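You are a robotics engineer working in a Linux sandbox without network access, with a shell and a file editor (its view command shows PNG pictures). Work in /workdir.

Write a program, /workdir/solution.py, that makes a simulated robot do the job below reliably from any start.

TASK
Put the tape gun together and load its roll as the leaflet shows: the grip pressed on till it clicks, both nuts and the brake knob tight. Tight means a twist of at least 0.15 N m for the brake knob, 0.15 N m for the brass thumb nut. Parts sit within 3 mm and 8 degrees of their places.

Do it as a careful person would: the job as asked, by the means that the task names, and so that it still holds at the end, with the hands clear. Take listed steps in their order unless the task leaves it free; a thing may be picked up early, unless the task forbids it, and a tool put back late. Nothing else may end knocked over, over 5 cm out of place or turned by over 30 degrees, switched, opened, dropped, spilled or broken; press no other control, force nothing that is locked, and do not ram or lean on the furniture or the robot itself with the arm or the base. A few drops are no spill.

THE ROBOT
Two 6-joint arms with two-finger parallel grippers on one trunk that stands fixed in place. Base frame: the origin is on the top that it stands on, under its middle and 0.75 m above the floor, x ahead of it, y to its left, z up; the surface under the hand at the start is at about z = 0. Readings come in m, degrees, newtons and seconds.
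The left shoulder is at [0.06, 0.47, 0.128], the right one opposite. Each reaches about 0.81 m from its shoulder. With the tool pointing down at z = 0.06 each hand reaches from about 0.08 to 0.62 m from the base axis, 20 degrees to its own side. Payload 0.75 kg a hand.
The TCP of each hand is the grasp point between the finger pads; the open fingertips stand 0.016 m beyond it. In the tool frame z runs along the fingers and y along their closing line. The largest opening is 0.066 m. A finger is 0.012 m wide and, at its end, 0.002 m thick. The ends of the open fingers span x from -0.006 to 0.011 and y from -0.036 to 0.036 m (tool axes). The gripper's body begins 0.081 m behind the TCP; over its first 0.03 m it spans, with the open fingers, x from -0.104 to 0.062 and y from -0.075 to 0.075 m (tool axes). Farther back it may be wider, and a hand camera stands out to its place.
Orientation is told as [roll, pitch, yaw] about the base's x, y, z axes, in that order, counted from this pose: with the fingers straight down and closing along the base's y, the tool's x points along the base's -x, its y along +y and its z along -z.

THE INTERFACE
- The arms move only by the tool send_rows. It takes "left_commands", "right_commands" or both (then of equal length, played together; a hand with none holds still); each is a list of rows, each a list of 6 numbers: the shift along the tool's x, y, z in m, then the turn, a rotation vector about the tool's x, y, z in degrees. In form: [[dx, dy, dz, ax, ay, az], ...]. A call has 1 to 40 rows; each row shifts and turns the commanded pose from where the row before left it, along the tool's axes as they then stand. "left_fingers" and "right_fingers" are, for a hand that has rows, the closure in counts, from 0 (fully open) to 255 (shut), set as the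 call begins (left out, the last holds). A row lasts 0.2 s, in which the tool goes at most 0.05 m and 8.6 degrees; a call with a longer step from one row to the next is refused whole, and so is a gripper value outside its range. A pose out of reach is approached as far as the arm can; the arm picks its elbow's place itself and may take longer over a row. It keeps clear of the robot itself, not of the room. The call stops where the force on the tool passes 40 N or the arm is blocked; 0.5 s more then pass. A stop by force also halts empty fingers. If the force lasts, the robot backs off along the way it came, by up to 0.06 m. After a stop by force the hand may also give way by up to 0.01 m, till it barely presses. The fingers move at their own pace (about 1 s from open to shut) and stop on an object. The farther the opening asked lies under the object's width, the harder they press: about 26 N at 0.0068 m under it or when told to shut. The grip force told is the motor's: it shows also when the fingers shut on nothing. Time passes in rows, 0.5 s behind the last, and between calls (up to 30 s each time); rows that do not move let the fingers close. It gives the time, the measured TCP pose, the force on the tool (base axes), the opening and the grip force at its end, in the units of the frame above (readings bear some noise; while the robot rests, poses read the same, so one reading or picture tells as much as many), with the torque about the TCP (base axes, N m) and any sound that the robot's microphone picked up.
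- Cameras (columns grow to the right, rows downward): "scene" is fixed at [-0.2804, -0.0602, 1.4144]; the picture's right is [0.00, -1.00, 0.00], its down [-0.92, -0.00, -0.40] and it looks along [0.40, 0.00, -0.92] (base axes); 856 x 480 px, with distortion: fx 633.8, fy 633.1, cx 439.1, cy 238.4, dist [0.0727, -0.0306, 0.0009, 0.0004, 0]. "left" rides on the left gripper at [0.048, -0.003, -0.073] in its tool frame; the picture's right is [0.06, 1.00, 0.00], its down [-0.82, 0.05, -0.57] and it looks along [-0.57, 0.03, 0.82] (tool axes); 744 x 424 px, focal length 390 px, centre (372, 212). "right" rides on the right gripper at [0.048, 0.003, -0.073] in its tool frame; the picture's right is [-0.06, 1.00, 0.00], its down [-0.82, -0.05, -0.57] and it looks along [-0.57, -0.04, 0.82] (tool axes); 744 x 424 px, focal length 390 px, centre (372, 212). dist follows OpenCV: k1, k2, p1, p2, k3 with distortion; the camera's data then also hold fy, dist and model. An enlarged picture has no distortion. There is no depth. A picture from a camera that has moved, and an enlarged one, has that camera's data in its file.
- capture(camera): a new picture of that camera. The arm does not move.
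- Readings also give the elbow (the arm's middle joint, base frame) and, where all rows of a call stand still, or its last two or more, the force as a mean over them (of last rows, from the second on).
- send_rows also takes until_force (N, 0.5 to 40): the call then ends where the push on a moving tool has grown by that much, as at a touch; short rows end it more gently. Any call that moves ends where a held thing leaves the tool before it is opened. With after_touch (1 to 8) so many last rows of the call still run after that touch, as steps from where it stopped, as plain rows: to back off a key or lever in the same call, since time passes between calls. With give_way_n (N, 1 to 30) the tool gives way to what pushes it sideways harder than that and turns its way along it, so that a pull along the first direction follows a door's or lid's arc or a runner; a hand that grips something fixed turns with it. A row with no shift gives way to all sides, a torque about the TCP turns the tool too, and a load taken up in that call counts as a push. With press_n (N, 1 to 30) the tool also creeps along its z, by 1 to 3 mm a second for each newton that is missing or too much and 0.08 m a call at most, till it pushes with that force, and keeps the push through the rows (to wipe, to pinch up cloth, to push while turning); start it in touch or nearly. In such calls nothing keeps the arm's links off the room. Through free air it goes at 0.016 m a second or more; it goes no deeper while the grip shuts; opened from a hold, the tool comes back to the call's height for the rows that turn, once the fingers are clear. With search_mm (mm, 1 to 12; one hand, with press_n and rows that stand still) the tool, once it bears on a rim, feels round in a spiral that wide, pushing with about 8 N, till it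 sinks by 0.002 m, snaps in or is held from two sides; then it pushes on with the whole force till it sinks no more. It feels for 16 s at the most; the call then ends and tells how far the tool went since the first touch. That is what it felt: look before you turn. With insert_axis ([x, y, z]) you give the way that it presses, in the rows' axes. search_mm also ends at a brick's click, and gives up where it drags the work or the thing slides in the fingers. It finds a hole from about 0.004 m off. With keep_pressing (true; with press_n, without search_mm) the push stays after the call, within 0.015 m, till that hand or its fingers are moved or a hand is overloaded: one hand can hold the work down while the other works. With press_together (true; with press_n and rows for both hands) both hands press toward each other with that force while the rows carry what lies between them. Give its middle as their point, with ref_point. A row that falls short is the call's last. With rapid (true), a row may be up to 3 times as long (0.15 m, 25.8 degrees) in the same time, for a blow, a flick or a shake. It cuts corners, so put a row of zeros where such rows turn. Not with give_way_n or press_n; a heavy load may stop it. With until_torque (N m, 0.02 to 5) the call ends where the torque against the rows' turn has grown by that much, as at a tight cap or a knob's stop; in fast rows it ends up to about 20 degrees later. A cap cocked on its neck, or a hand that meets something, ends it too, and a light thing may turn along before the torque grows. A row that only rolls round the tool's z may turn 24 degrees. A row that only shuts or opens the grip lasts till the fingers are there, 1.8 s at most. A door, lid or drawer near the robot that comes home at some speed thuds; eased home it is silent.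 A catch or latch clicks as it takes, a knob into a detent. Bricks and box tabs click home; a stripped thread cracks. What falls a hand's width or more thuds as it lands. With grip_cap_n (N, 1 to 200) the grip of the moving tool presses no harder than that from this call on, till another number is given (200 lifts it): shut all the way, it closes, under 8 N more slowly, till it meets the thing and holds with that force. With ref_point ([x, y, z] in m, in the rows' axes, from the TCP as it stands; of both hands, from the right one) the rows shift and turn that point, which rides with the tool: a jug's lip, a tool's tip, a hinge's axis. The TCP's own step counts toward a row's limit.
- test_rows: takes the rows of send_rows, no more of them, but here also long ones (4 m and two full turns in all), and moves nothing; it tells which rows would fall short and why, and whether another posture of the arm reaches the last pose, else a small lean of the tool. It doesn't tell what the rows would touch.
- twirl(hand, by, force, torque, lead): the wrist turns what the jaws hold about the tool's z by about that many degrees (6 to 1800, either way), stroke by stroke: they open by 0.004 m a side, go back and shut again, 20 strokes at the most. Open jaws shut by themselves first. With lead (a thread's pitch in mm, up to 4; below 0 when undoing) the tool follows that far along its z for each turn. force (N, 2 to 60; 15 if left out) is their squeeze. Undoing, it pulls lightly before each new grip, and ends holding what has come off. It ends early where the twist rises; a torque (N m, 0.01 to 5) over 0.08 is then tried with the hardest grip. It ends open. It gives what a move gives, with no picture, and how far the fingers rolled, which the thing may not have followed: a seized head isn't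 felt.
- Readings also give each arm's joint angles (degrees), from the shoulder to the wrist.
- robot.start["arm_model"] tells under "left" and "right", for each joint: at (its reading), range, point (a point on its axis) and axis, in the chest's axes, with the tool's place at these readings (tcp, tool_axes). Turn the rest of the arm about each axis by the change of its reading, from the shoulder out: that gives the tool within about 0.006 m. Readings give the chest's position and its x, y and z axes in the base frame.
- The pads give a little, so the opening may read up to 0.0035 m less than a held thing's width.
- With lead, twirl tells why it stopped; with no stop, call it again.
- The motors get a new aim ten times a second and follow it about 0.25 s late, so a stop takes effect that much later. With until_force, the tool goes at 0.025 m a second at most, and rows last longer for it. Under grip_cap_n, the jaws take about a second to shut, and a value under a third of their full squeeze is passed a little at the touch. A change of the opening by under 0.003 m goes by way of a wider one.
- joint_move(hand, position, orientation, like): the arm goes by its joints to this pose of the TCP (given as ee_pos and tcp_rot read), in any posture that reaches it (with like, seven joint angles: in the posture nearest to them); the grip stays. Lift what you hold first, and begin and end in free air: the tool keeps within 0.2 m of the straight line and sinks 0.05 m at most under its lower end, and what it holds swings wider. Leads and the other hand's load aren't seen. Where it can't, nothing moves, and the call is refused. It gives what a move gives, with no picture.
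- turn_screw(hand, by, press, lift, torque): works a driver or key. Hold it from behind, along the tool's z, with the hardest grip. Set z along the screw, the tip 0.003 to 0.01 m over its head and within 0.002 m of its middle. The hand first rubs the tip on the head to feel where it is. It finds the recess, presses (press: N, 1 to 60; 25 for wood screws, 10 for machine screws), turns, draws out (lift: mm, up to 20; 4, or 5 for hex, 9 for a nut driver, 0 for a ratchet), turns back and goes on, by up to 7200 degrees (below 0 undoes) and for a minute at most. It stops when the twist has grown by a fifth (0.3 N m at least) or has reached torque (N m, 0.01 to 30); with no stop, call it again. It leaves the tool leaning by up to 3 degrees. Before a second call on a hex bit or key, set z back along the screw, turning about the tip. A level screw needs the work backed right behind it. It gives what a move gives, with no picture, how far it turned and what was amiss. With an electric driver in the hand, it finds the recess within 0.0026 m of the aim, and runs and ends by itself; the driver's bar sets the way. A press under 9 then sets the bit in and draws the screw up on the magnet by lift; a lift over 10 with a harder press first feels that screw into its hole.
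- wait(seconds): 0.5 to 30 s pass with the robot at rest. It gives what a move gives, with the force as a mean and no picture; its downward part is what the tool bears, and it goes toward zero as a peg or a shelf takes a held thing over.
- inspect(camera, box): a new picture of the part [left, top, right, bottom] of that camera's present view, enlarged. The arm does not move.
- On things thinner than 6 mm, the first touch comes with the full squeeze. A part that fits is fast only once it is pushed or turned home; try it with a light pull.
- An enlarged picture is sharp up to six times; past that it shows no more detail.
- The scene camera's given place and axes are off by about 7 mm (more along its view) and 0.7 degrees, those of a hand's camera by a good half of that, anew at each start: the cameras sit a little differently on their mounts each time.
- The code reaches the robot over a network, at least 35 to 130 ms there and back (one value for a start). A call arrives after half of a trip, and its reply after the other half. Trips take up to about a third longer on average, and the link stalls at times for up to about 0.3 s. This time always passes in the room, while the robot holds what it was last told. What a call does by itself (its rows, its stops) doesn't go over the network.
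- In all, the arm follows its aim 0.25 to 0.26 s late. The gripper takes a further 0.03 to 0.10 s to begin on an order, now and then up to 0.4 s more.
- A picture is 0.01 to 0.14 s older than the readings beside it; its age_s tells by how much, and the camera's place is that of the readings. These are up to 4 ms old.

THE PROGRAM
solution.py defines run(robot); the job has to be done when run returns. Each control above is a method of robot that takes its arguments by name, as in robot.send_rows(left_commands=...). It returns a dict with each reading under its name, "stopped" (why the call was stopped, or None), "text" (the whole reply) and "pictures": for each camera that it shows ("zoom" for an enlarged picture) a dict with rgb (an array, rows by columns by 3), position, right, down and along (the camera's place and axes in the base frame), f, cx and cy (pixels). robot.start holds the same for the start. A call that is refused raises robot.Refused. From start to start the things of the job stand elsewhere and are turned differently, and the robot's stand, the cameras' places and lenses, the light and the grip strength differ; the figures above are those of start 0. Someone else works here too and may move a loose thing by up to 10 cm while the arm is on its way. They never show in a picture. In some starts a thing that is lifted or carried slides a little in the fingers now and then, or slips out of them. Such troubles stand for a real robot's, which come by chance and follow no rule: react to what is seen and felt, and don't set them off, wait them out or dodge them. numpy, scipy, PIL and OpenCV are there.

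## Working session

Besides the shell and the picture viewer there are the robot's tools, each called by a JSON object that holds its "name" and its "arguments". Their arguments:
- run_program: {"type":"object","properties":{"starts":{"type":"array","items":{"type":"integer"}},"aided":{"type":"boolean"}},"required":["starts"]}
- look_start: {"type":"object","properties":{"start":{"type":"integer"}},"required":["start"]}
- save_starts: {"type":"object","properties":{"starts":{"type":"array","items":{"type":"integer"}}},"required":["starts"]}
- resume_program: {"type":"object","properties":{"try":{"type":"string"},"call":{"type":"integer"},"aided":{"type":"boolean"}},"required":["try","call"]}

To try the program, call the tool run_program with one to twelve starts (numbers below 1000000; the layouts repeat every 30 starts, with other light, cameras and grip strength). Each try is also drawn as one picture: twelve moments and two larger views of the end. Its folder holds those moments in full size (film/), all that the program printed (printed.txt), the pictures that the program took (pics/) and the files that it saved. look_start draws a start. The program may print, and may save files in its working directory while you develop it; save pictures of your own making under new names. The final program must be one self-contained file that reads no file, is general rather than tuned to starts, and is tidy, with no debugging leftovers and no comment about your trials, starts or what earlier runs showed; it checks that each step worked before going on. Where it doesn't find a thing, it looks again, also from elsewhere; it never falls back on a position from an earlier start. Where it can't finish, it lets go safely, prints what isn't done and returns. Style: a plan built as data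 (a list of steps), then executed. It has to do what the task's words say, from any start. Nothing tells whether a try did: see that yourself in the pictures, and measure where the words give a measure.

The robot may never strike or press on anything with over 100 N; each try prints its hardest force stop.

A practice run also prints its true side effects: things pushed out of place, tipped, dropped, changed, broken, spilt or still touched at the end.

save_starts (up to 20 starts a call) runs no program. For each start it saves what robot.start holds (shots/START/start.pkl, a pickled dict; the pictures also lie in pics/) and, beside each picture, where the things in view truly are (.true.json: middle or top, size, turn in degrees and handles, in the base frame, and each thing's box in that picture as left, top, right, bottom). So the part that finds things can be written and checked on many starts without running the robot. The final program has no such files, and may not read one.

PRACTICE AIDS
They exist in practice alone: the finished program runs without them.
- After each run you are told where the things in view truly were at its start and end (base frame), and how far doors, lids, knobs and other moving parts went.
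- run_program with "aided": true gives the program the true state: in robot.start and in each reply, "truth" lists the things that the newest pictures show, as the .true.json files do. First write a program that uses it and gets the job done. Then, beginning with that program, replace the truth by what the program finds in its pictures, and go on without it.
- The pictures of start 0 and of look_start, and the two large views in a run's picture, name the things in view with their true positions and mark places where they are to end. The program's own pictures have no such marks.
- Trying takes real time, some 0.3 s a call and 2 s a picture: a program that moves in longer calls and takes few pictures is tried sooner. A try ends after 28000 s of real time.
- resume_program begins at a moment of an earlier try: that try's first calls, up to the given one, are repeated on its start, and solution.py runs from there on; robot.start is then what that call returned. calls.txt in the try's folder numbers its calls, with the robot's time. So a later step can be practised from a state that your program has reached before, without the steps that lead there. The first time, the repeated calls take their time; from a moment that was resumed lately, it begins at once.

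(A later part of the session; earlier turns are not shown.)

```bash
cd /workdir; cat dev/src/c_world.py
```

```text
# ------------------------------------------------------------------ sight

BENCH_END = 0.48       # beyond this stand the leaflet, with its drawings of the parts, and boxes
BOARD_TOP = 0.008      # the parts are laid out on grey boards; the bench is yellow


class View:
    """A picture of a hand's camera with the readings that go with it."""

    def __init__(self, hand, picture, opening):
        self.hand, self.opening = hand, opening
        self.image = picture["rgb"].astype(np.float32)
        self.image *= 80 / max(np.percentile(self.image[::4, ::4].mean(2), 75), 10)
        self.focus, self.centre = picture["f"], np.array([picture["cx"], picture["cy"]])
        u, _, v = np.linalg.svd(np.c_[picture["right"], picture["down"], picture["along"]])
        self.read_camera = pose(u @ v, picture["position"])
        self.fingers = [Finger(side, opening) for side in (-1, 1)]
        self.slopes = {}

    def pixels(self, points):
        return points[..., :2] / np.maximum(points[..., 2:], 1e-3) * self.focus + self.centre

    def holds(self, pixels, border=4):
        height, width = self.image.shape[:2]
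        u, v = pixels[..., 0], pixels[..., 1]
        return (u > border) & (u < width - border) & (v > border) & (v < height - border)

    def project(self, relative, rows):
        """Edge samples in the camera's axes, their pixels and their outward normals in the picture."""
        points = moved(relative, rows[:, :3])
        pixels = self.pixels(points)
        along = self.pixels(points + 0.1 * MM * rows[:, 3:6] @ relative[:3, :3].T) - pixels
        along /= np.linalg.norm(along, axis=1, keepdims=True) + 1e-12
        return points, pixels, np.c_[-along[:, 1], along[:, 0]]

    def colours(self, pixels, image=None):
        return cv2.remap(self.image if image is None else image, (pixels - 0.5).astype(np.float32), None,
                         cv2.INTER_LINEAR, borderMode=cv2.BORDER_REPLICATE)

    def support(self, relative, rows, shifts, blur):
        """How well the edges agree with the picture at each of these shifts in the camera's axes."""
        if blur not in self.slopes:
            soft = cv2.GaussianBlur(self.image, None, blur)
            self.slopes[blur] = [cv2.Sobel(soft, cv2.CV_32F, 1 - k, k) * blur / 3 for k in (0, 1)]
        points, _, normals = self.project(relative, rows)
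        pixels = self.pixels(points.astype(np.float32) + shifts[:, None].astype(np.float32))
        sideways, downward = (self.colours(pixels, slope) for slope in self.slopes[blur])
        inward = -sideways * normals[:, :1] - downward * normals[:, 1:]
        along = np.square(sideways * normals[:, 1:] - downward * normals[:, :1]).sum(2)
        tinted, across = (inward * rows[:, 6:9]).sum(2), np.square(inward).sum(2)
        signed = np.where(rows[:, 6:9].any(1), np.clip(tinted * np.abs(tinted) * 2, -across, across), across)
        evidence = (signed - along) / (across + along + 30) * self.holds(pixels)
        return evidence @ rows[:, 9] / (rows[:, 9].sum() + 5)

    def find_edges(self, pixels, normals, tints, reach):
        """How far along each normal the likeliest edge lies; nan where there is none."""
        if not len(pixels):
            return np.zeros(0)
        coils = (tints == STEEL).all()
        reach = max(reach, 5) if coils else reach
        steps = np.arange(-reach - 2, reach + 2.01, 0.5)
        profile = 0
        for aside in (-1.2, 0, 1.2):
            grid = pixels[:, None] + aside * normals[:, None, ::-1] * (-1, 1) + steps[:, None] * normals[:, None]
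            profile = profile + self.colours(grid) / 3
        change = (profile[:, :-4] + profile[:, 1:-3] - profile[:, 3:-1] - profile[:, 4:]) / 3
        strength = np.where(tints.any(1)[:, None] & ~coils, np.einsum("nsc,nc->ns", change, tints),
                            np.linalg.norm(change, axis=2))
        before, here, after, steps = strength[:, :-2], strength[:, 1:-1], strength[:, 2:], steps[3:-3]
        peaks = (here >= before) & (here > after) & (here > (9 if coils else 3))
        score = peaks * (np.exp(steps) if coils else np.sqrt(np.abs(here)) * np.exp(-0.5 * (steps / (0.8 * reach)) ** 2))
        best = np.arange(len(pixels)), score.argmax(1)
        finer = 0.25 * (before - after)[best] / np.minimum((before - 2 * here + after)[best], -1e-6)
        return np.where(score[best] > 0, steps[best[1]] + finer, np.nan)


@dataclass
class Fit:
    """The filter's state after a picture, and for each thing how many edges are in sight and how many agree."""
    mean: np.ndarray
    spread: np.ndarray
    visible: dict
    agreeing: dict

    def shows(self, name, share):
        return self.agreeing[name] >= max(share * self.visible[name], 15)

    def share(self):
        return sum(self.agreeing.values()) / max(sum(self.visible.values()), 1)

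    def merit(self):
        return self.share() * sum(self.agreeing.values())


def sigmas(across, up, tilt, turn):
    """Standard deviations of a pose, from mm and degrees."""
    return np.array([across * MM, across * MM, up * MM, tilt * DEG, tilt * DEG, turn * DEG])


def resting(name):
    """How little is known of a thing that has just been spotted. The frame lies on the bench; the
    spring is too small to tell its distance by, so it is taken to stand on what lies round it."""
    if name == "frame":
        return sigmas(30, 0.05, 0.03, 5)
    return sigmas(8, 0.8 if name == "spring" else 6, 0.5, 8 if name in PERIOD else 0.01)


def kind_of(name):
    return "nut" if name.endswith("nut") else name


class World:
    """Where things are, and how the arms and cameras differ from their readings."""

    def __init__(self):
        self.mean, self.spread = np.zeros(0), np.zeros((0, 0))
        self.slots, self.things, self.read_tool, self.given_mount = {}, {}, {}, {}

    def unknown(self, name, deviations):
        """Starts these entries of the state afresh."""
        if name not in self.slots:
            self.slots[name] = np.arange(len(deviations)) + len(self.mean)
            self.mean = np.pad(self.mean, (0, len(deviations)))
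            self.spread = np.pad(self.spread, (0, len(deviations)))
        slot = self.slots[name]
        self.mean[slot] = self.spread[slot, :] = self.spread[:, slot] = 0
        self.loosen(name, deviations)

    def loosen(self, name, deviations):
        self.spread[self.slots[name], self.slots[name]] += np.square(deviations)

    def add_arm(self, hand, read_tool, view):
        self.read_tool[hand] = read_tool
        self.given_mount[hand] = inverse(read_tool) @ view.read_camera
        self.unknown((hand, "joints"), np.array([1.5, 1.5, 1.5, 3.5, 3, 3, 1.5]) * DEG)
        self.unknown((hand, "mount"), sigmas(4, 6, 0.5, 0.5))
        self.unknown((hand, "shake"), sigmas(0.15, 0.2, 0.04, 0.04))

    def put(self, name, parent, base, deviations):
        """A thing is now at 'base' in its parent: a hand, another thing or, with None, the room."""
        self.things[name] = parent, base
        self.unknown(name, deviations)

    def parent(self, name):
        return self.things[name][0]

    def joint_errors(self, hand, q, mean):
        errors = mean[self.slots[hand, "joints"]]
        return errors[:6] + np.array([0, errors[6] * np.sin(q[1]), 0, 0, 0, 0])

    def tool(self, hand, mean=None):
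        mean = self.mean if mean is None else mean
        q = joints_for(hand, self.read_tool[hand])
        true = forward(hand, q + self.joint_errors(hand, q, mean))
        return true @ inverse(forward(hand, q)) @ self.read_tool[hand] @ motion(mean[self.slots[hand, "shake"]])

    def reading_for(self, hand, tool):
        """What the readings say when the tool truly has this pose."""
        q = joints_for(hand, tool)
        return forward(hand, q - self.joint_errors(hand, q, self.mean))

    def mount(self, hand, mean):
        return self.given_mount[hand] @ motion(mean[self.slots[hand, "mount"]])

    def camera(self, hand, mean=None):
        mean = self.mean if mean is None else mean
        return self.tool(hand, mean) @ self.mount(hand, mean)

    def local(self, name, mean=None):
        return self.things[name][1] @ motion((self.mean if mean is None else mean)[self.slots[name]])

    def place(self, name, mean=None):
        if name is None:
            return np.eye(4)
        if name in HANDS:
            return self.tool(name, mean)
        return self.place(self.parent(name), mean) @ self.local(name, mean)

    def attend(self, view):
        """Takes over the arm's readings from a picture."""
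        self.read_tool[view.hand] = view.read_camera @ inverse(self.given_mount[view.hand])
        self.unknown((view.hand, "shake"), sigmas(0.15, 0.2, 0.04, 0.04))
        self.loosen((view.hand, "joints"), np.full(7, 0.01 * DEG))

    def behind_fingers(self, view, points, mean):
        """Which points, in the camera's axes, the fingers hide."""
        mount = self.mount(view.hand, mean)
        solids = [planes for finger in view.fingers for planes in (finger.planes, finger.root)]
        return blocked(solids, mount[:3, 3], moved(mount, points), 0.8 * MM, 0.8 * MM)

    def visible_edges(self, view, name, mean):
        camera = self.camera(view.hand, mean)
        relative = inverse(camera) @ self.place(name, mean)
        if name in HANDS:
            rows = np.vstack([finger.rows for finger in view.fingers])
            return rows[view.holds(view.project(relative, rows)[1])]
        rows = SHAPES[kind_of(name)].edges(inverse(relative)[:3, 3])
        points = moved(relative, rows[:, :3])
        seen = view.holds(view.pixels(points)) & ~self.behind_fingers(view, points, mean)
        for other in self.things:
            back = inverse(self.place(other, mean)) @ camera
            wider, higher = (-0.5 * MM, -0.3 * MM) if other == name else (1.0 * MM, -0.4 * MM)
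            seen[seen] = ~blocked(SHAPES[kind_of(other)].solids, back[:3, 3], moved(back, points[seen]), wider, higher)
        return rows[seen]

    def sensitivities(self, hand, names, mean):
        """How each thing moves before the camera (shift, turn) with each entry of the state."""
        def relatives(state):
            back = inverse(self.camera(hand, state))
            return [back @ self.place(name, state) for name in names]

        blocks = {(hand, "joints"), (hand, "mount"), (hand, "shake")}
        for name in names:
            while name in self.things:
                blocks.add(name)
                name = self.parent(name)
        undo = [inverse(matrix) for matrix in relatives(mean)]
        result = np.zeros((len(names), 6, len(mean)))
        for entry in np.concatenate([self.slots[block] for block in blocks]):
            state = mean.copy()
            state[entry] += 1e-5
            for k, matrix in enumerate(relatives(state)):
                step = matrix @ undo[k]
                result[k, :, entry] = np.r_[step[:3, 3], step[2, 1], step[0, 2], step[1, 0]] / 1e-5
        return result

    def fit(self, view, names, reach=6, start=None):
        """Moves the state till the outlines of these things (a hand's name: its fingers) lie on the edges."""
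        root = np.linalg.cholesky(self.spread + 1e-14 * np.eye(len(self.mean)))
        mean = self.mean.copy() if start is None else start.copy()
        for reach in [*np.geomspace(reach, 2.5, round(2 * np.log(reach))), 2.5]:
            targets, slopes = [], self.sensitivities(view.hand, names, mean) @ root
            back = inverse(self.camera(view.hand, mean))
            for name in names:
                rows = self.visible_edges(view, name, mean)
                _, pixels, normals = view.project(back @ self.place(name, mean), rows)
                found = view.find_edges(pixels, normals, rows[:, 6:9], reach)
                targets.append((rows, normals, (pixels * normals).sum(1) + found))
            for _ in range(3):
                white = np.linalg.solve(root, mean - self.mean)
                matrix, pull, misses = np.eye(len(mean)), white.copy(), []
                back = inverse(self.camera(view.hand, mean))
                for name, slope, (rows, normals, goal) in zip(names, slopes, targets):
                    points = moved(back @ self.place(name, mean), rows[:, :3])
                    misses.append(np.nan_to_num((view.pixels(points) * normals).sum(1) - goal, nan=1e3))
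                    push = np.c_[normals, -(normals * points[:, :2]).sum(1) / points[:, 2]] * view.focus / points[:, 2:]
                    push = np.c_[push, np.cross(points, push)]
                    weight = rows[:, 9] * np.isfinite(goal) / (1 + (misses[-1] / max(0.7, reach / 4)) ** 2)
                    matrix += slope.T @ (push.T @ (push * weight[:, None])) @ slope
                    pull += slope.T @ (push.T @ (weight * misses[-1]))
                mean = mean - root @ np.linalg.solve(matrix, pull)
        visible = {name: rows[:, 9].sum() for name, (rows, _, _) in zip(names, targets)}
        agreeing = {name: rows[np.abs(miss) < np.where((rows[:, 6:9] == STEEL).all(1), 2, 1.2), 9].sum()
                    for name, miss, (rows, _, _) in zip(names, misses, targets)}
        return Fit(mean, root @ np.linalg.solve(matrix, root.T), visible, agreeing)

    def accept(self, view, fit, share):
        """Takes in those things of a fit that show, and returns their names."""
        while True:
            shown = [name for name in fit.visible if fit.shows(name, share)]
            if len(shown) == len(fit.visible):
                self.mean, self.spread = fit.mean, fit.spread
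            if len(shown) in (0, len(fit.visible)):
                return shown
            fit = self.fit(view, shown, 3, fit.mean)

    def track(self, view, names, reach=6, share=0.5):
        """Looks for these things where they are expected."""
        return self.accept(view, self.fit(view, names, reach), share)

    def follow(self, view, names, slide):
        """Tracks these things; if they agree badly, the first may have slid by about these deviations."""
        fit = self.fit(view, names, 8)
        if fit.share() < 0.8 and sum(fit.visible.values()) >= 15:
            self.loosen(names[0], slide)
            steps = np.eye(len(self.mean))[self.slots[names[0]]] * slide[:, None]
            starts = [self.mean] + [self.mean + sign * step for step in steps if step.any() for sign in (1, -1)]
            other = max((self.fit(view, names, 10, start) for start in starts), key=Fit.merit)
            fit = other if other.merit() > 1.2 * fit.merit() and other.share() > 0.7 else fit
        return self.accept(view, fit, 0.5) if fit.share() > 0.55 else []

    def find(self, view, names, anchor, span, turn):
        """Seeks the first of these things, by the look of one that is fixed to it, within span and turn."""
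        link = inverse(self.place(anchor)) @ self.place(names[0])
        fits = [self.fit(view, names, 10, self.state_with(names[0], levelled(place @ link)))
                for place in self.candidates(view, anchor, levelled(self.place(anchor)), span, turn)]
        fits = [fit for fit in fits if fit.share() > 0.6 and fit.shows(anchor, 0.6)]
        return self.accept(view, max(fits, key=Fit.merit), 0.5) if fits else []

    def discover(self, view, name, around, span, turn=np.pi):
        """Looks for a loose thing near a place, forgetting where it was."""
        best = None
        for place in self.candidates(view, name, around, span, turn):
            trial = copy.deepcopy(self)
            trial.put(name, None, at_height(place, self.ground(view, place)) if name == "spring" else place, resting(name))
            fit = trial.fit(view, [name], 8, trial.state_with(name, place))
            trial.mean, trial.spread = fit.mean, fit.spread
            if fit.shows(name, 0.7) and not trial.taken(view, name) and (best is None or fit.share() > best[0] + 0.02):
                best = fit.share(), trial
        if best:
            vars(self).update(vars(best[1]))
        return best is not None

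    def ground(self, view, place):
        """The height of what a small thing stands on, told by the colour round it."""
        points = moved(inverse(self.camera(view.hand)) @ place, np.c_[circle(12 * MM, corners=24), np.zeros(24)])
        red, _, blue = np.median(view.colours(view.pixels(points)[None])[0], axis=0)
        return 0.0 if blue < 0.5 * red else BOARD_TOP

    def taken(self, view, name):
        """Whether a part's top is seen just where that of another is known to be."""
        back = inverse(self.camera(view.hand))
        tops = {other: (back @ self.place(other) @ shift(z=SHAPES[kind_of(other)].height))[:3, 3] for other in self.things}
        ray = tops.pop(name)
        return any(np.linalg.norm(np.cross(ray, top)) < 8 * MM * np.linalg.norm(ray)
                   for other, top in tops.items() if other != "frame")

    def state_with(self, name, place):
        """The state in which this thing has that place in the room."""
        parent, base = self.things[name]
        change = inverse(self.place(parent) @ base) @ place
        state = self.mean.copy()
        state[self.slots[name]] = np.r_[change[:3, 3], rotation_vector(change)]
        return state

    def candidates(self, view, name, around, span, turn, most=4):
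        """The places that best match the picture, within span and turn of an upright place."""
        shape, period = SHAPES[kind_of(name)], PERIOD.get(name, 0) * DEG
        grain = np.clip(shape.radius / 12, 1 * MM, 4 * MM)
        back = inverse(self.camera(view.hand))
        blur = max(0.7, round(0.7 * grain * view.focus / np.linalg.norm((back @ around)[:3, 3]), 1))
        line = np.arange(-span, span + grain / 2, grain)
        spots = around[:3, 3] + np.stack(np.meshgrid(line, line, [0]), -1).reshape(-1, 3)
        spots = spots[spots[:, 0] < BENCH_END]
        ring = np.c_[circle(shape.paint.radius, corners=6), np.full(6, shape.paint.z)] * MM
        pixels = view.pixels(moved(back, spots[:, None] + ring)).reshape(-1, 6, 2)
        painted = [shape.paint.matches(view.colours(some)) & view.holds(some)
                   for some in np.array_split(pixels, len(pixels) // 20000 + 1) if len(some)]
        spots = spots[np.vstack(painted).sum(1) >= 3] if painted else spots
        reach = min(turn, period / 2)
        turns = np.linspace(-reach, reach, 2 * int(np.ceil(reach * shape.radius / (2.2 * grain))) + 1)
        tiles = np.round((spots[:, :2] - around[:2, 3]) / 0.05) @ (1, 100)
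        found = []
        for tile in np.unique(tiles):
            some = spots[tiles == tile]
            for angle in turns + heading(around):
                guess = upright(some.mean(0), angle)
                rows = shape.edges(inverse(back @ guess)[:3, 3])
                rows = rows[::len(rows) // 90 + 1]
                rows = rows[~blocked(shape.solids, inverse(back @ guess)[:3, 3], rows[:, :3], -0.5 * MM, -0.3 * MM)]
                scores = view.support(back @ guess, rows, (some - guess[:3, 3]) @ back[:3, :3].T, blur)
                found.append((scores.max(), upright(some[scores.argmax()], angle)))
        best = []
        for score, place in sorted(found, key=lambda entry: -entry[0]):
            if score > 0.12 and all(np.linalg.norm((place - other)[:2]) > 0.4 or distance(place, other) > 3 * grain
                                    for other in best) and len(best) < most:
                best.append(place)
        return best
```

```bash
cd /workdir; cat dev/src/a_geometry.py dev/src/b_shapes.py
```

```text
"""Puts the tape gun together as its leaflet shows.

The hand cameras match the outlines of known shapes. One Kalman filter holds
the places of all things together with the errors of the arms' joints and of
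the cameras' mounts. The job is a list of steps (PLAN), each checked by sight
or by feel before the next begins. Lengths are in metres, in shapes in mm.
"""
import copy
import re
from dataclasses import dataclass
from itertools import chain

import cv2
import numpy as np
from scipy.spatial import ConvexHull
from scipy.spatial.transform import Rotation

MM = 0.001
DEG = np.pi / 180
HANDS = ("right", "left")
SIDE = {"left": 1, "right": -1}
OTHER = {"left": "right", "right": "left"}


class Trouble(Exception):
    """A step did not work out."""


# ------------------------------------------------------------------ poses

def pose(rotation=np.eye(3), position=(0, 0, 0)):
    matrix = np.eye(4)
    matrix[:3, :3] = rotation
    matrix[:3, 3] = position
    return matrix


def shift(x=0.0, y=0.0, z=0.0):
    return pose(position=(x, y, z))


def about_z(angle):
    c, s = np.cos(angle), np.sin(angle)
    return np.array([[c, -s, 0, 0], [s, c, 0, 0], [0, 0, 1, 0], [0, 0, 0, 1]])


def about_y(angle):
    c, s = np.cos(angle), np.sin(angle)
    return np.array([[c, 0, s, 0], [0, 1, 0, 0], [-s, 0, c, 0], [0, 0, 0, 1]])


def motion(six):
    """The pose made of a shift and a rotation vector."""
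    return pose(cv2.Rodrigues(np.array(six[3:], float))[0], six[:3])


def rotation_vector(matrix):
    return Rotation.from_matrix(matrix[:3, :3]).as_rotvec()


def inverse(matrix):
    back = matrix[:3, :3].T
    return pose(back, -back @ matrix[:3, 3])


def moved(matrix, points):
    return points @ matrix[:3, :3].T + matrix[:3, 3]


def heading(matrix):
    """The turn about the vertical, taken from the y axis: right for things and for tools."""
    return np.arctan2(-matrix[0, 1], matrix[1, 1])


def distance(a, b):
    """How far apart two poses are, seen from above."""
    return np.linalg.norm(a[:2, 3] - b[:2, 3])


def lean(matrix):
    return np.arccos(np.clip(abs(matrix[2, 2]), 0, 1))


def wrapped(angle, period=2 * np.pi):
    return (angle + period / 2) % period - period / 2


def upright(position, yaw):
    return shift(*position) @ about_z(yaw)


def levelled(matrix):
    return upright(matrix[:3, 3], heading(matrix))


def between(a, b, share):
    turned = a[:3, :3] @ cv2.Rodrigues(rotation_vector(inverse(a) @ b) * share)[0]
    return pose(turned, a[:3, 3] + share * (b[:3, 3] - a[:3, 3]))


def turned_about(point, vector):
    return shift(*point) @ motion([0, 0, 0, *vector]) @ shift(*-np.asarray(point))


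def at_height(matrix, z):
    return shift(z=z - matrix[2, 3]) @ matrix


DOWN = pose(np.diag([-1.0, 1.0, -1.0]))


# ------------------------------------------------------------- kinematics

UPPER_ARM = (0.0595, 0.0, 0.3)
FOREARM = 0.3
HAND_LENGTH = 0.2
FULL_OPENING = 0.066
TIP_Z = 0.016          # the fingertips beyond the TCP
TIP_X = 0.003          # the middle of their width


def shoulder(hand):
    return np.array([0.06, 0.47 * SIDE[hand], 0.128])


def forward(hand, q):
    return (shift(*shoulder(hand)) @ about_z(q[0]) @ about_y(q[1]) @ shift(*UPPER_ARM) @ about_y(q[2])
            @ shift(z=FOREARM) @ about_z(q[3]) @ about_y(q[4]) @ about_z(q[5]) @ shift(z=HAND_LENGTH))


def joints_for(hand, tool):
    """The joints with the elbow up; beyond reach, those of the stretched arm."""
    wrist = (tool @ shift(z=-HAND_LENGTH))[:3, 3] - shoulder(hand)
    upper, kink = np.linalg.norm(UPPER_ARM), np.arctan2(UPPER_ARM[0], UPPER_ARM[2])
    bend = np.arccos(np.clip((wrist @ wrist - upper ** 2 - FOREARM ** 2) / (2 * upper * FOREARM), -1, 1))
    waist = np.arctan2(wrist[1], wrist[0])
    lift = (np.arctan2(np.hypot(*wrist[:2]), wrist[2]) - kink
            - np.arctan2(FOREARM * np.sin(bend), upper + FOREARM * np.cos(bend)))
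    rest = (about_z(waist) @ about_y(lift + bend + kink)).T @ tool
    return np.array([waist, lift, bend + kink, np.arctan2(rest[1, 2], rest[0, 2]),
                     np.arccos(np.clip(rest[2, 2], -1, 1)), np.arctan2(rest[2, 1], -rest[2, 0])])


def within_reach(hand, tool, elbow=36):
    q = joints_for(hand, tool) / DEG
    return q[2] > elbow and 15 < q[4] < 120 and abs(q[5]) < 168 and abs(q[3]) < 80


# ----------------------------------------------------------------- shapes

# How the colour steps at an outline, inside less outside; ANY takes every step.
ANY = (0, 0, 0)
BLUE = (-0.7, -0.1, 0.7)
RED = (0.4, -0.9, 0.15)
GREEN = (-0.4, 0.8, -0.4)
PALE = (0.2, 0.5, 0.85)
DARK = (-0.58, -0.58, -0.58)
BLACK = (-0.7, -0.7, -0.1)
STEEL = (-0.7, 0, 0.7)     # coils are full of edges: of these, the outermost one counts
DAYLIGHT = (-0.1, 0.1)


def circle(radius, x=0.0, y=0.0, corners=48):
    angles = np.arange(corners) * 2 * np.pi / corners
    return np.c_[x + radius * np.cos(angles), y + radius * np.sin(angles)]


def hull(*outlines):
    points = np.vstack(outlines)
    return points[ConvexHull(points).vertices]


def rectangle(x0, y0, x1, y1, rounding=0.0):
    if not rounding:
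        return np.array([[x0, y0], [x1, y0], [x1, y1], [x0, y1]], float)
    return hull(*[circle(rounding, x, y, 16)
                  for x, y in rectangle(x0 + rounding, y0 + rounding, x1 - rounding, y1 - rounding)])


def planes_round(points):
    """The faces of the convex body round these points, as rows of normal and offset."""
    return np.unique(ConvexHull(points).equations.round(6), axis=0)


def edge_rows(points, tangents, tint, weight):
    """Edge samples: place, direction (with the inside on its left), colour step and weight."""
    rows = np.empty((len(points), 10))
    rows[:, :3], rows[:, 3:6], rows[:, 6:9], rows[:, 9] = points, tangents, tint, weight
    return rows


class Rim:
    """A level outline that shows from everywhere above, as that of a bore."""
    planes = None

    def __init__(self, outline, z, tint=DARK, step=1.5, weight=1.0):
        self.corners, self.top, self.tint, self.weight = outline * MM, z * MM, tint, weight
        sides = np.roll(self.corners, -1, 0) - self.corners
        lengths = np.linalg.norm(sides, axis=1)
        ends = np.cumsum(lengths)
        count = max(12, round(ends[-1] / (step * MM)))
        along = (np.arange(count) + 0.5) * ends[-1] / count
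        side = np.searchsorted(ends, along)
        self.side_normals = np.c_[sides[:, 1], -sides[:, 0]] / lengths[:, None]
        self.xy = self.corners[side] + sides[side] * (1 - (ends[side] - along) / lengths[side])[:, None]
        self.normals = self.side_normals[side]
        self.step = step * MM

    def level_edge(self, chosen, z, tint, weight, outward=0.0):
        normals = self.normals[chosen]
        points = np.c_[self.xy[chosen] + normals * np.reshape(outward, (-1, 1)), np.broadcast_to(z, len(normals))]
        return edge_rows(points, np.c_[-normals[:, 1], normals[:, 0], np.zeros(len(normals))], tint, weight)

    def edges(self, eye):
        return self.level_edge(slice(None), self.top, self.tint, self.weight)


class Prism(Rim):
    """An upright body whose edges may be rounded (soft). The weights tell how far its near
    top edge (crease), near bottom edge (foot), far top edge and flanks are trusted."""

    def __init__(self, outline, bottom, top, tint=ANY, step=3.0, soft=0.0, crease=0.0, foot=1.0, far=1.0,
                 flank=1.0):
        super().__init__(outline, top, tint, step)
        self.bottom, self.soft = bottom * MM, soft * MM
        self.crease, self.foot, self.far, self.flank = crease, foot, far, flank
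        every = 3 if len(self.corners) >= 48 else 1
        wide, narrow = self.corners[::every], (self.corners - self.soft * self.side_normals)[::every]
        layers = (narrow, self.bottom), (wide, self.bottom + self.soft), (wide, self.top - self.soft), (narrow, self.top)
        self.planes = planes_round(np.vstack([np.c_[ring, np.full(len(ring), z)] for ring, z in layers]))

    def edges(self, eye):
        ahead = ((eye[:2] - self.xy) * self.normals).sum(1) + self.soft
        near = ahead > 0
        rows = [self.level_edge(near, self.top, ANY, self.crease)]
        for chosen, z, weight in (~near, self.top - self.soft, self.far), (near, self.bottom + self.soft, self.foot):
            slope = np.arctan2(-ahead[chosen], eye[2] - z)
            rows.append(self.level_edge(chosen, z + self.soft * np.sin(slope), self.tint, weight,
                                        self.soft * (np.cos(slope) - 1)))
        facing = ((eye[:2] - self.corners) * self.side_normals).sum(1) > 0
        heights = np.arange(self.bottom + self.soft + self.step, self.top - self.soft - self.step / 2, self.step)
        for corner in np.flatnonzero(facing != np.roll(facing, 1)):
            points = np.c_[np.tile(self.corners[corner], (len(heights), 1)), heights]
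            rows.append(edge_rows(points, (0, 0, -1 if facing[corner] else 1), self.tint, self.flank))
        return np.vstack(rows)


class Finger:
    """One finger (side +1 or -1) in the tool's frame, with the block it grows from."""

    def __init__(self, side, opening):
        def place(points):
            return (np.array(points, float) * MM + (0, opening / 2, 0)) * (1, side, 1)

        near, far, outer = (8.4, 0, 16), (-1.65, 0, 16), (8.4, 1.65, 16)
        far_root, outer_root = (-22.9, 5.85, -44), (20.3, 28.2, -44)
        self.planes = planes_round(place([near, far, outer, (-1.65, 1.65, 16), far_root, outer_root,
                                          (20.3, 5.85, -44), (-22.9, 28.2, -44)]))
        self.root = planes_round(place([(x, y, z) for x in (-23, 23) for y in (5, 50) for z in (-68, -40)]))
        rows = []
        for a, b, shares in ((outer_root, outer, np.linspace(0.35, 0.96, 16)), (near, far, np.linspace(0.2, 0.8, 8)),
                             (far, far_root, np.linspace(0.04, 0.9, 16))):
            a, b = place([a, b])
            rows.append(edge_rows(a + np.outer(shares, b - a), side * (b - a) / np.linalg.norm(b - a), BLACK, 1))
        self.rows = np.vstack(rows)


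@dataclass
class Paint:
    """The colour on a ring round a shape's origin: log red and log blue over green, and log brightness."""
    radius: float
    z: float
    hue: tuple
    brightness: float

    def matches(self, colours):
        logs = np.log(colours + 3)
        hue = np.stack([logs[..., 0] - logs[..., 1], logs[..., 2] - logs[..., 1]], -1) - DAYLIGHT
        wanted = np.array(self.hue)
        strength = np.clip(hue @ wanted / (wanted @ wanted + 1e-9), 0.25, 1.5)
        return ((np.linalg.norm(hue - strength[..., None] * wanted, axis=-1) < 0.17 + 0.15 * np.linalg.norm(wanted))
                & (np.abs(logs.mean(-1) - np.log(80) - self.brightness) < 0.75))


class Shape:
    def __init__(self, paint, *pieces):
        self.paint, self.pieces = paint, pieces
        bodies = [piece for piece in pieces if piece.planes is not None]
        self.solids = [piece.planes for piece in bodies]
        self.points = np.vstack([np.c_[piece.xy, np.full(len(piece.xy), z)]
                                 for piece in bodies for z in (piece.bottom, piece.top)])
        self.radius, self.height = np.hypot(*self.points.T[:2]).max(), self.points[:, 2].max()

    def edges(self, eye):
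        rows = np.vstack([piece.edges(eye) for piece in self.pieces])
        return rows[rows[:, 9] > 0]


def blocked(solids, eye, points, wider, higher):
    """Which points lie behind one of the solids, these made wider and higher by so much."""
    hidden = np.zeros(len(points), bool)
    for planes in solids:
        level = np.abs(planes[:, 2]) > 0.99
        offsets = planes[:, 3] - np.where(level, higher, wider)
        at_point, at_eye = points @ planes[:, :3].T + offsets, planes[:, :3] @ eye + offsets
        share = at_point / np.where(at_point == at_eye, 1e-12, at_point - at_eye)
        enter = np.where(at_point > 0, np.where(at_eye < 0, share, 2), 0).max(1)
        leave = np.where((at_point <= 0) & (at_eye > 0), share, 1).min(1)
        hidden |= enter < leave
    return hidden


def arm_of_bar(x, y):
    """Half of the side bar, without the edges that lie inside the other half."""
    piece = Prism(hull(circle(12), circle(12, x, y)), 0, 6, BLUE, step=2.5)
    along = piece.xy @ (x, y) / np.hypot(x, y) > 3.5 * MM
    piece.xy, piece.normals, piece.flank = piece.xy[along], piece.normals[along], 0
    return piece


# The frame has its origin under the axle and its x along the handle.
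CORNER_POST, MIDDLE_POST, INNER_POST, SHORT_POST = (-5, -128), (40, -110), (75, -72), (-5, -98)
PLATE_TOP, SHOULDER_TOP, STUD_TOP, PIN_TOP, AXLE_TOP, HANDLE_TOP, PEG_TOP = 3.8, 57, 74.5, 64.8, 96, 16, 24.5
PLATE = hull(circle(33.8), circle(13.9, *CORNER_POST), circle(20, *MIDDLE_POST), circle(13.9, *INNER_POST),
             [(105.2, -12), (83, 24.7), (105, 20)])
BAR_ENDS = [np.subtract(post, MIDDLE_POST) for post in (CORNER_POST, INNER_POST)]
KNOB_ANGLES = np.arange(72) * 5 * DEG
KNOB_OUTLINE = circle(1, corners=72) * (16.75 - 1.2 * np.cos(6 * KNOB_ANGLES))[:, None]


def post(place, radius, bottom, top):
    return Prism(circle(radius, *place), bottom, top, step=4, foot=0, far=0, flank=0.7)


SHAPES = {
    "frame": Shape(
        Paint(20, PLATE_TOP, (-0.7, 0.55), -0.4),
        Prism(PLATE, 0.8, PLATE_TOP, BLUE, step=4, flank=0),
        Prism(rectangle(83.5, -11.9, 187.7, 21.9, 4), 0, HANDLE_TOP, BLACK, step=4, soft=4, foot=0, flank=0),
        post((0, 0), 3.9, PLATE_TOP, AXLE_TOP - 2), post(SHORT_POST, 4.9, PLATE_TOP, 31),
        *[post(place, 4.95, PLATE_TOP, SHOULDER_TOP) for place in (CORNER_POST, MIDDLE_POST, INNER_POST)],
        *[post(place, 2.9, SHOULDER_TOP - 1, STUD_TOP - 1) for place in (CORNER_POST, INNER_POST)],
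        *[Prism(circle(3, x, 5), HANDLE_TOP, PEG_TOP - 3, step=1.5, foot=0, far=0) for x in (103, 168)]),
    "grip": Shape(
        Paint(8, 16, (1.1, 0.05), -0.4),
        Prism(rectangle(-52.6, -17, 52.6, 17, 4.5), 0, 16, RED, soft=4.5, flank=0.5)),
    "guide roller": Shape(
        Paint(7.3, 52, (0, 0), 0.5),
        Prism(circle(9.1), 0, 52, step=2, soft=0.4, crease=0.3, foot=0.5), Rim(circle(5.5), 51.7)),
    "press roller": Shape(
        Paint(11, 52, (-0.06, 0.12), -0.75),
        Prism(circle(16), 0, 52, DARK, step=2.5, crease=0.3, foot=0.5), Rim(circle(5.5), 52)),
    "wiper": Shape(
        Paint(5, 52, (0.2, -1.05), -0.1),
        Prism(rectangle(-8.3, -24.8, 8.3, 24.8), 0, 52.2, step=2.5, soft=0.3, crease=0.2, foot=0.7),
        Prism(rectangle(-29.7, -21.8, -8, -19.5), 2.5, 49.8, foot=0.5, far=0.5, flank=0.5),
        Rim(circle(5.5, 0, -15), 52), Rim(circle(5.5, 0, 15), 52)),
    "side bar": Shape(
        Paint(7.5, 6, (-0.7, 0.55), -0.35),
        *[arm_of_bar(*end) for end in BAR_ENDS],
        *[Rim(circle(3.5, *end), 6, ANY, weight=0.7) for end in [(0, 0)] + BAR_ENDS]),
    "nut": Shape(
        Paint(8, 12.5, (0.25, -0.95), 0),
        Prism(circle(12), 4.9, 12.3, step=2, crease=1, foot=0.5),
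        Prism(circle(7), 0, 4.9, foot=0, far=0, flank=0), Rim(circle(3.2), 13, step=1)),
    "washer": Shape(
        Paint(12, 4, (-0.8, -0.35), -0.4),
        Prism(circle(20), 0, 4, GREEN, step=2.5, flank=0), Rim(circle(4.3), 4, ANY, weight=0.5)),
    "hub": Shape(
        Paint(7.7, 53, (0.7, -0.65), -0.1),
        Prism(circle(45), 0, 3, RED, step=4, flank=0),
        Prism(circle(11), 3, 53, step=2, crease=0.7, foot=0, flank=0), Rim(circle(4.3), 53)),
    "roll": Shape(
        Paint(48, 48, (0.4, -0.57), -0.35),
        Prism(circle(55), 0, 48, step=5, crease=0.5, foot=0.5), Rim(circle(41), 48, PALE, step=4),
        Rim(circle(38), 48, ANY, step=4, weight=0.5)),
    "disc": Shape(
        Paint(28, 3, (0, 0), 0.5),
        Prism(circle(43), 0, 3, PALE, step=4, flank=0),
        Prism(circle(12), 3, 10, step=2.5, foot=0, far=0.5, flank=0), Rim(circle(4.3), 10)),
    "spring": Shape(
        Paint(5.8, 11.5, (0, 0), 0.45),
        Prism(circle(6.7), 0.2, 11.8, STEEL, step=1, soft=1.1, flank=0.5)),
    "knob": Shape(
        Paint(10, 16, (-0.08, 0.13), -0.7),
        Prism(KNOB_OUTLINE, 4.4, 15.6, BLACK, step=2, foot=0.5, flank=0),
        Prism(circle(8), 0, 4.4, foot=0, far=0, flank=0), Rim(circle(4.3), 16, step=1)),
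}

# The turn, in degrees, after which a shape looks the same; 0 for round ones.
PERIOD = {"frame": 360, "grip": 180, "wiper": 360, "side bar": 360, "knob": 60}
```

```bash
cd /workdir; cat dev/hooks.py dev/build.py dev/chk.py dev/sub.py dev/lg.sh dev/ov.py dev/slides.py
```

```text
# ======== development harness
import pickle, os, time, traceback
np.set_printoptions(precision=1, suppress=True, linewidth=200)
TRUE = {'tape gun frame': ('frame', (-77, 54)), 'red grip shell': ('grip', (0, 0)), 'white guide roller': ('guide roller', (0, 0)), 'black press roller': ('press roller', (0, 0)), 'yellow tape wiper': ('wiper', (11, 0)), 'blue side bar': ('side bar', (5, -10)), 'brass thumb nut': ('nut', (0, 0)), 'green brake washer': ('washer', (0, 0)), 'orange roll hub': ('hub', (0, 0)), 'brown tape roll': ('roll', (0, 0)), 'white retaining disc': ('disc', (0, 0)), 'brake spring': ('spring', (0, 0)), 'brake knob': ('knob', (0, 0))}
class Spy:
    def __init__(s, robot): s.r = robot; s.start = robot.start; s.Refused = robot.Refused; s.n = 0; s.t = 0; s.truth = None; s.log = open('log.txt', 'w', buffering=1); os.makedirs('ov', exist_ok=True)
    def __getattr__(s, name):
        def call(**k):
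            s.n += 1; r = getattr(s.r, name)(**k); s.t = r.get('time', s.t)
            if name in ('capture', 'inspect'): s.truth = r.get('truth')
            if r.get('stopped') or 'heard' in r.get('text', '') or 'sound' in r.get('text', ''): note('  !', name, r.get('stopped'), [l for l in r['text'].split('\n') if 'heard' in l or 'sound' in l])
            return r
        return call
SPY = None
import re
def note(*a): _print(re.sub(r'(?<=\S)  +', ' ', ' '.join(map(str, [SPY.n, '%.0fs' % SPY.t, *a]))).replace('[ ', '[').replace(' ]', ']').replace("'", ''), file=SPY.log)
def truth_of(world, name):
    c = [t for t in SPY.truth or [] if t['name'] in TRUE and TRUE[t['name']][0] == kind_of(name)]
    if not c or name not in world.things: return ''
    P = world.place(name); t = min(c, key=lambda t: np.linalg.norm(np.array(t['centre'][:2]) - P[:2, 3])); o = TRUE[t['name']][1]
    T = upright((*t['centre'][:2], t['foot_top_z'][0]), t['yaw'] * DEG) @ shift(o[0] * MM, o[1] * MM)
    return f" est-true {(P[:3, 3] - T[:3, 3]) / MM} tilt est {lean(P) / DEG:.1f} true {t.get('tilt')} yaw {t['yaw']}"
def wrap(cls, name, after):
    f = getattr(cls, name)
    def g(self, *a, **k):
        r = f(self, *a, **k); after(self, r, *a, **k); return r
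    setattr(cls, name, g)
LAST = {}
def keep_fit(self, r, view, names, *a, **k): LAST.update({n: '%.2f/%d' % (r.agreeing[n] / max(r.visible[n], 1), r.agreeing[n]) for n in names}); LAST['fits'] = LAST.get('fits', 0) + 1
wrap(World, 'fit', keep_fit)
def snap(self, view, names, label):
    names = [n for n in names if n in self.things or n in HANDS]
    cv2.imwrite(f'ov/{SPY.n:04d}_{label}.jpg', overlay(self, view, names, label=f'{SPY.n} {label}')[..., ::-1], [1, 88])
def record(world, view, names):
    with open('rec.pkl', 'ab') as f: pickle.dump((SPY.n, view.hand, view.opening, list(names), {k: v for k, v in vars(world).items() if k != 'spread'}, [t for t in SPY.truth or [] if t['name'] in TRUE]), f)
_accept = World.accept
def accept(self, view, fit, share):
    names = list(fit.visible); r = _accept(self, view, fit, share); record(self, view, r)
    note('  track', view.hand, 'fits', LAST.pop('fits', 0), ', '.join('%s%s %.2f/%d' % ('' if n in r else '~', n, fit.agreeing[n] / max(fit.visible[n], 1), fit.agreeing[n]) for n in names if fit.visible[n] >= 10 or n == names[0]))
    for n in dict.fromkeys([names[0], names[-1]]):
        if n in self.things:
            L = self.local(n); note('      ', n, 'in', self.parent(n), L[:3, 3] / MM, 'tiltxy', L[:2, 2] / DEG, 'yaw %.1f' % (heading(L) / DEG), truth_of(self, n))
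    snap(self, view, names + [n for n in self.things if self.parent(n) == view.hand and n not in names], 'track')
    return r
World.accept = accept
def after_find(self, r, view, name, *a, **k):
    if r: self.fit(view, [name], 3); record(self, view, [name])
    note('  discover', view.hand, name, r, LAST.get(name), self.place(name)[:3, 3] / MM if r else '', truth_of(self, name) if r else ''); LAST.pop('fits', 0)
    snap(self, view, [name], 'find_' + name.replace(' ', ''))
wrap(World, 'discover', after_find)
wrap(World, 'find', lambda self, r, *a, **k: r or note('  find FAILED'))
wrap(Arm, 'roll', lambda self, r, angle, *a, **k: note('  roll %.0f of %.0f wrist %.0f twist %.2f' % (r / DEG, angle / DEG, self.wrist() / DEG, self.twist()), 'F', np.array(self.reply[self.hand + '_ft_force']), 'w', round(self.opening / MM, 1)))
wrap(Job, 'snug_up', lambda self, r, name, friction: (note('SNUG', name, 'net %.2f friction %.2f' % (r, friction)), REPORT.append('%s twist %.2f' % (name, r))))
wrap(Job, 'lower', lambda self, r, hand, name, seat: note('LOWERED', name, 'height %.1f' % (r / MM)))
wrap(Arm, 'shake', lambda self, r, aim: VERBOSE and note('  shake'))
REPORT = []
def arm_state(self, goal):
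    o, t = self.miss(goal); return f"miss {o / MM} turn {t / DEG} push {self.push() / MM:.1f} aside {(self.aim - self.read)[:2, 3] / MM} w {self.opening / MM:.1f} F {np.array(self.reply[self.hand + '_ft_force'])}"
for _n in ('settle', 'sink', 'approach'): wrap(Arm, _n, lambda self, r, goal, *a, _n=_n, **k: note('  ' + _n, arm_state(self, goal)))
_steered = Arm.steered
def steered(self, goal, *a, **k):
    if VERBOSE: note('        .', arm_state(self, goal))
    return _steered(self, goal, *a, **k)
Arm.steered = steered
wrap(Arm, 'set_fingers', lambda self, r, w: note('  fingers', round(w / MM, 1), '->', round(self.opening / MM, 1), self.reply[self.hand + '_finger_force']))
wrap(Arm, 'lift', lambda self, r, h: note('  lift', round(h / MM), 'z', round(self.read[2, 3] / MM, 1), 'push', round(self.push() / MM, 1)))
wrap(Arm, 'travel', lambda self, r, goal, floor, *a: note('  travel', self.hand, goal[:3, 3] / MM, 'yaw %.0f floor %.0f' % (heading(goal) / DEG, floor / MM), 'miss', self.miss(goal)[0] / MM))
def cal(self, r, hand): note('CAL', hand, np.round(self.world.mean[self.world.slots[hand, 'joints']] / DEG, 2).tolist(), np.round(self.world.mean[self.world.slots[hand, 'mount']] / sigmas(1, 1, 1, 1), 2).tolist())
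wrap(Job, 'calibrate', cal)
def dump(job, label):
    pickle.dump((vars(job.world), {h: (a.aim, a.aim_known) for h, a in job.arms.items()}, {k: v for k, v in vars(job).items() if k not in ('robot', 'world', 'arms')}, SPY.n), open(f'state_{label}.pkl', 'wb'))
def restore(robot, path):
    w, aims, rest, n = pickle.load(open(path, 'rb')); job = Job.__new__(Job); job.world = World(); vars(job.world).update(w); job.sounds = ["snap"]; job.failed_grips = []; vars(job).update(rest); job.arms = {}; SPY.n = n
    reply = robot.wait(seconds=0.5)
    for h in HANDS:
        a = job.arms[h] = Arm.__new__(Arm); a.robot, a.world, a.hand, a.sounds = robot, job.world, h, job.sounds; a.take(reply); a.aim, a.aim_known = aims[h]; a.unpressed = None
    return job
_print = print
def print(*a): note('PRINT', *a); _print(SPY.n, *a)
def run(robot):
    global SPY
    SPY = robot = Spy(robot)
    try:
        job = restore(robot, RESUME) if RESUME else Job(robot)
        if 'custom' in globals(): return custom(job)
        for k, step in enumerate(PLAN):
            if k in STEPS:
                dump(job, k); note('STEP', k, step.title)
                if not carry_out(job, step, (Trouble, robot.Refused)): print('GAVE UP at', k, step.title); break
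        else: dump(job, max(STEPS) + 1); print('done, t %.0f' % SPY.t, *REPORT)
        cal(job, 0, 'left'); cal(job, 0, 'right')
        if WITHDRAW: job.withdraw()
    except Exception:
        note(traceback.format_exc()); _print(traceback.format_exc()[-700:])
_hf = Job.hold_frame
def hf(self):
    _hf(self); a = self.arms['right']; note('HOLD', arm_state(a, self.world.place('frame') @ GRIP_END))
Job.hold_frame = hf
"""build.py final | build.py dev 'STEPS=range(3); RESUME=None'"""
import glob, sys
src = ''.join(open(f).read().rstrip('\n') + '\n\n\n' for f in sorted(glob.glob('/workdir/dev/src/*.py'))).rstrip('\n') + '\n'
if sys.argv[1] == 'dev':
    src += '\nSTEPS=range(21); RESUME=None; VERBOSE=False; WITHDRAW=True\n' + (sys.argv[2] if len(sys.argv) > 2 else '') + '\n' + open('/workdir/dev/viz.py').read() + open('/workdir/dev/hooks.py').read() + (open(sys.argv[3]).read() if len(sys.argv) > 3 else '')
compile(src, 'solution.py', 'exec'); open('/workdir/solution.py', 'w').write(src); print(len(src.split('\n')), 'lines')
"""offline helpers: replay a picture of a run against the state saved before a step"""
exec(open('/workdir/dev/core.py').read())
def load_world(run, k):
    w = World(); vars(w).update(pickle.load(open(f'/workdir/runs/{run}/state_{k}.pkl', 'rb'))[0]); return w
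def load_view(run, call, opening=FULL_OPENING):
    calls = [int(l.split()[0]) for l in open(f'/workdir/runs/{run}/calls.txt') if 'capture' in l]
    fs = sorted((f for f in glob.glob(f'/workdir/runs/{run}/pics/*.json') if '/000_' not in f and 'true' not in f), key=lambda f: int(f.split('/')[-1].split('_')[0]))
    f = fs[calls.index(call)]; p = json.load(open(f)); p['rgb'] = cv2.imread(f[:-4] + 'png')[..., ::-1]
    return View(f.split('_')[-1][:-5], p, opening)
def bright(v): return (255 * np.clip(v.image / 190, 0, 1) ** 0.7).astype('uint8')
def recs(run):
    out = []
    with open(f'/workdir/runs/{run}/rec.pkl', 'rb') as f:
        while True:
            try: out.append(pickle.load(f))
            except EOFError: return out
def rec_world(r):
    w = World(); vars(w).update(r[4]); w.spread = np.zeros((len(w.mean),) * 2); return w
def crop(w, v, name, half=16, size=190, dots=True, label=''):
    rel = inverse(w.camera(v.hand)) @ w.place(name); c = moved(rel, np.array([[0, 0, SHAPES[kind_of(name)].height / 2]]))[0]
    p = v.pixels(c); k = size / 2 / (half * MM * v.focus / c[2])
    im = cv2.warpAffine(bright(v), np.array([[k, 0, size / 2 - k * (p[0] - .5)], [0, k, size / 2 - k * (p[1] - .5)]]), (size, size), flags=cv2.INTER_CUBIC)
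    rows = w.visible_edges(v, name, w.mean)
    if dots and len(rows):
        _, px, n = v.project(rel, rows); f = v.find_edges(px, n, rows[:, 6:9], 2.5)
        for q, e in zip(px, f): cv2.circle(im, tuple((((q - p) * k + size / 2) * 8).round().astype(int)), 8, (0, 255, 0) if abs(e) < 1.2 else (255, 0, 255), -1, cv2.LINE_AA, 3)
    cv2.putText(im, label, (2, size - 4), 0, 0.4, (255, 255, 255), 1); return im
def grid(ims, n):
    ims = ims + [ims[0] * 0] * (-len(ims) % n); cv2.imwrite('/tmp/s.png', np.vstack([np.hstack(ims[i:i + n]) for i in range(0, len(ims), n)])[..., ::-1])
import functools
recs = functools.lru_cache(None)(recs)
@functools.lru_cache(None)
def states(run): return sorted(((lambda s: (s[3], s[0]))(pickle.load(open(f, 'rb'))) for f in glob.glob(f'/workdir/runs/{run}/state_*.pkl')), key=lambda s: s[0])
def world_at(run, call):
    """the world as it was just before this picture, with approximate spread"""
    r = [r for r in recs(run) if r[0] < call][-1]; w = rec_world(copy.deepcopy(r)); s = [s for n, s in states(run) if n <= call][-1]
    n = len(s['mean']); w.spread = np.eye(len(w.mean)) * 1e-7; w.spread[:n, :n] = s['spread']; return w
def pick_cases(kind, runs):
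    out = []
    for run in runs:
        L = open(f'/workdir/runs/{run}/log.txt').read().split('\n')
        for a, b in zip(L, L[1:]):
            m = re.match(r'(\d+) \d+s +discover (\w+) (.*?) (True|False)', b); t = re.search(r'travel \w+ \[(.*?)\]', a)
            if m and t and kind_of(m[3]) == kind:
                g = np.array(t[1].split(), float) * MM
                if g[2] < 0.15: out.append((run, int(m[1]), m[3], shift(g[0], g[1], g[2] - above_tips(m[3]) - 0.04 - PARTS[m[3]].hold.tips * MM - TIP_Z), m[4]))
    return out
RUNS = [f'020_start{s}' for s in range(30, 42)]
def sub(path, *pairs):
    path='/workdir/dev/'+path; s=open(path).read()
    for a,b in pairs:
        assert s.count(a)==1, (s.count(a), a)
        s=s.replace(a,b)
    open(path,'w').write(s)
def between(path, first, last, new):
    path='/workdir/dev/'+path; s=open(path).read(); assert s.count(first)==1,(s.count(first),first)
    a=s.index(first); b=s.index(last,a+1) if last else len(s); open(path,'w').write(s[:a]+new+s[b:])
#!/bin/bash
# lg.sh run from to [width]
awk -v a=$2 -v b=$3 '$1>=a && $1<=b' /workdir/runs/$1/log.txt | sed -E 's/ [0-9]+s / /; s/tiltxy //; s/est-true/e-t/; s/tilt est/tl/' | cut -c1-${4:-150}
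"""ov.py run pattern... -> /tmp/s.png"""
import sys, glob, cv2
sys.path.insert(0,'/workdir/dev'); from sheet import sheet
run=sys.argv[1]; scale=float(sys.argv[2]); fs=[]
for a in sys.argv[3:]:
    if ':' in a: run,a=a.split(':')
    d=glob.glob(f'/workdir/runs/{run}*')[0]
    fs+=sorted(glob.glob(f'{d}/ov/{int(a):04d}_*'))[-1:] if a.isdigit() else sorted(glob.glob(f'{d}/ov/*{a}*'))
print(len(fs)); sheet([cv2.imread(f)[...,::-1] for f in fs],max(1,min(len(fs),int(1600/(744*scale)))),gamma=1,scale=scale)
import sys,glob,re,numpy as np
for run in sorted(sum([glob.glob(f'/workdir/runs/{p}*') for p in sys.argv[1:]],[])):
    last=None; k=0; out=[]; picks=0
    for l in open(run+'/log.txt'):
        if re.search(r' lift 25 ',l) and closed: last=None; k=0; picks+=1; t0=int(l.split()[1][:-1])
        if ' fingers ' in l: closed=' fingers 0.0' in l
        m=re.match(r'(\d+) (\d+)s +(.*) in (left|right) \[(.*?)\]',l)
        if m and m[3]!='spring':
            p=np.array(m[5].split(),float); k+=1
            if last is not None and np.linalg.norm(p-last)>2.2: out.append(f'{m[3]}@{m[1]} look{k} {np.round(p-last,1)}')
            last=p
        if 'left the tool' in l and 'PRINT' not in l: out.append(f'OUT@{l.split()[0]} look{k} +{int(l.split()[1][:-1])-t0}s')
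        if 'has slipped' in l: out.append('slipped@'+l.split()[0])
    print(run[14:],picks,*out,sep=' | ')
```

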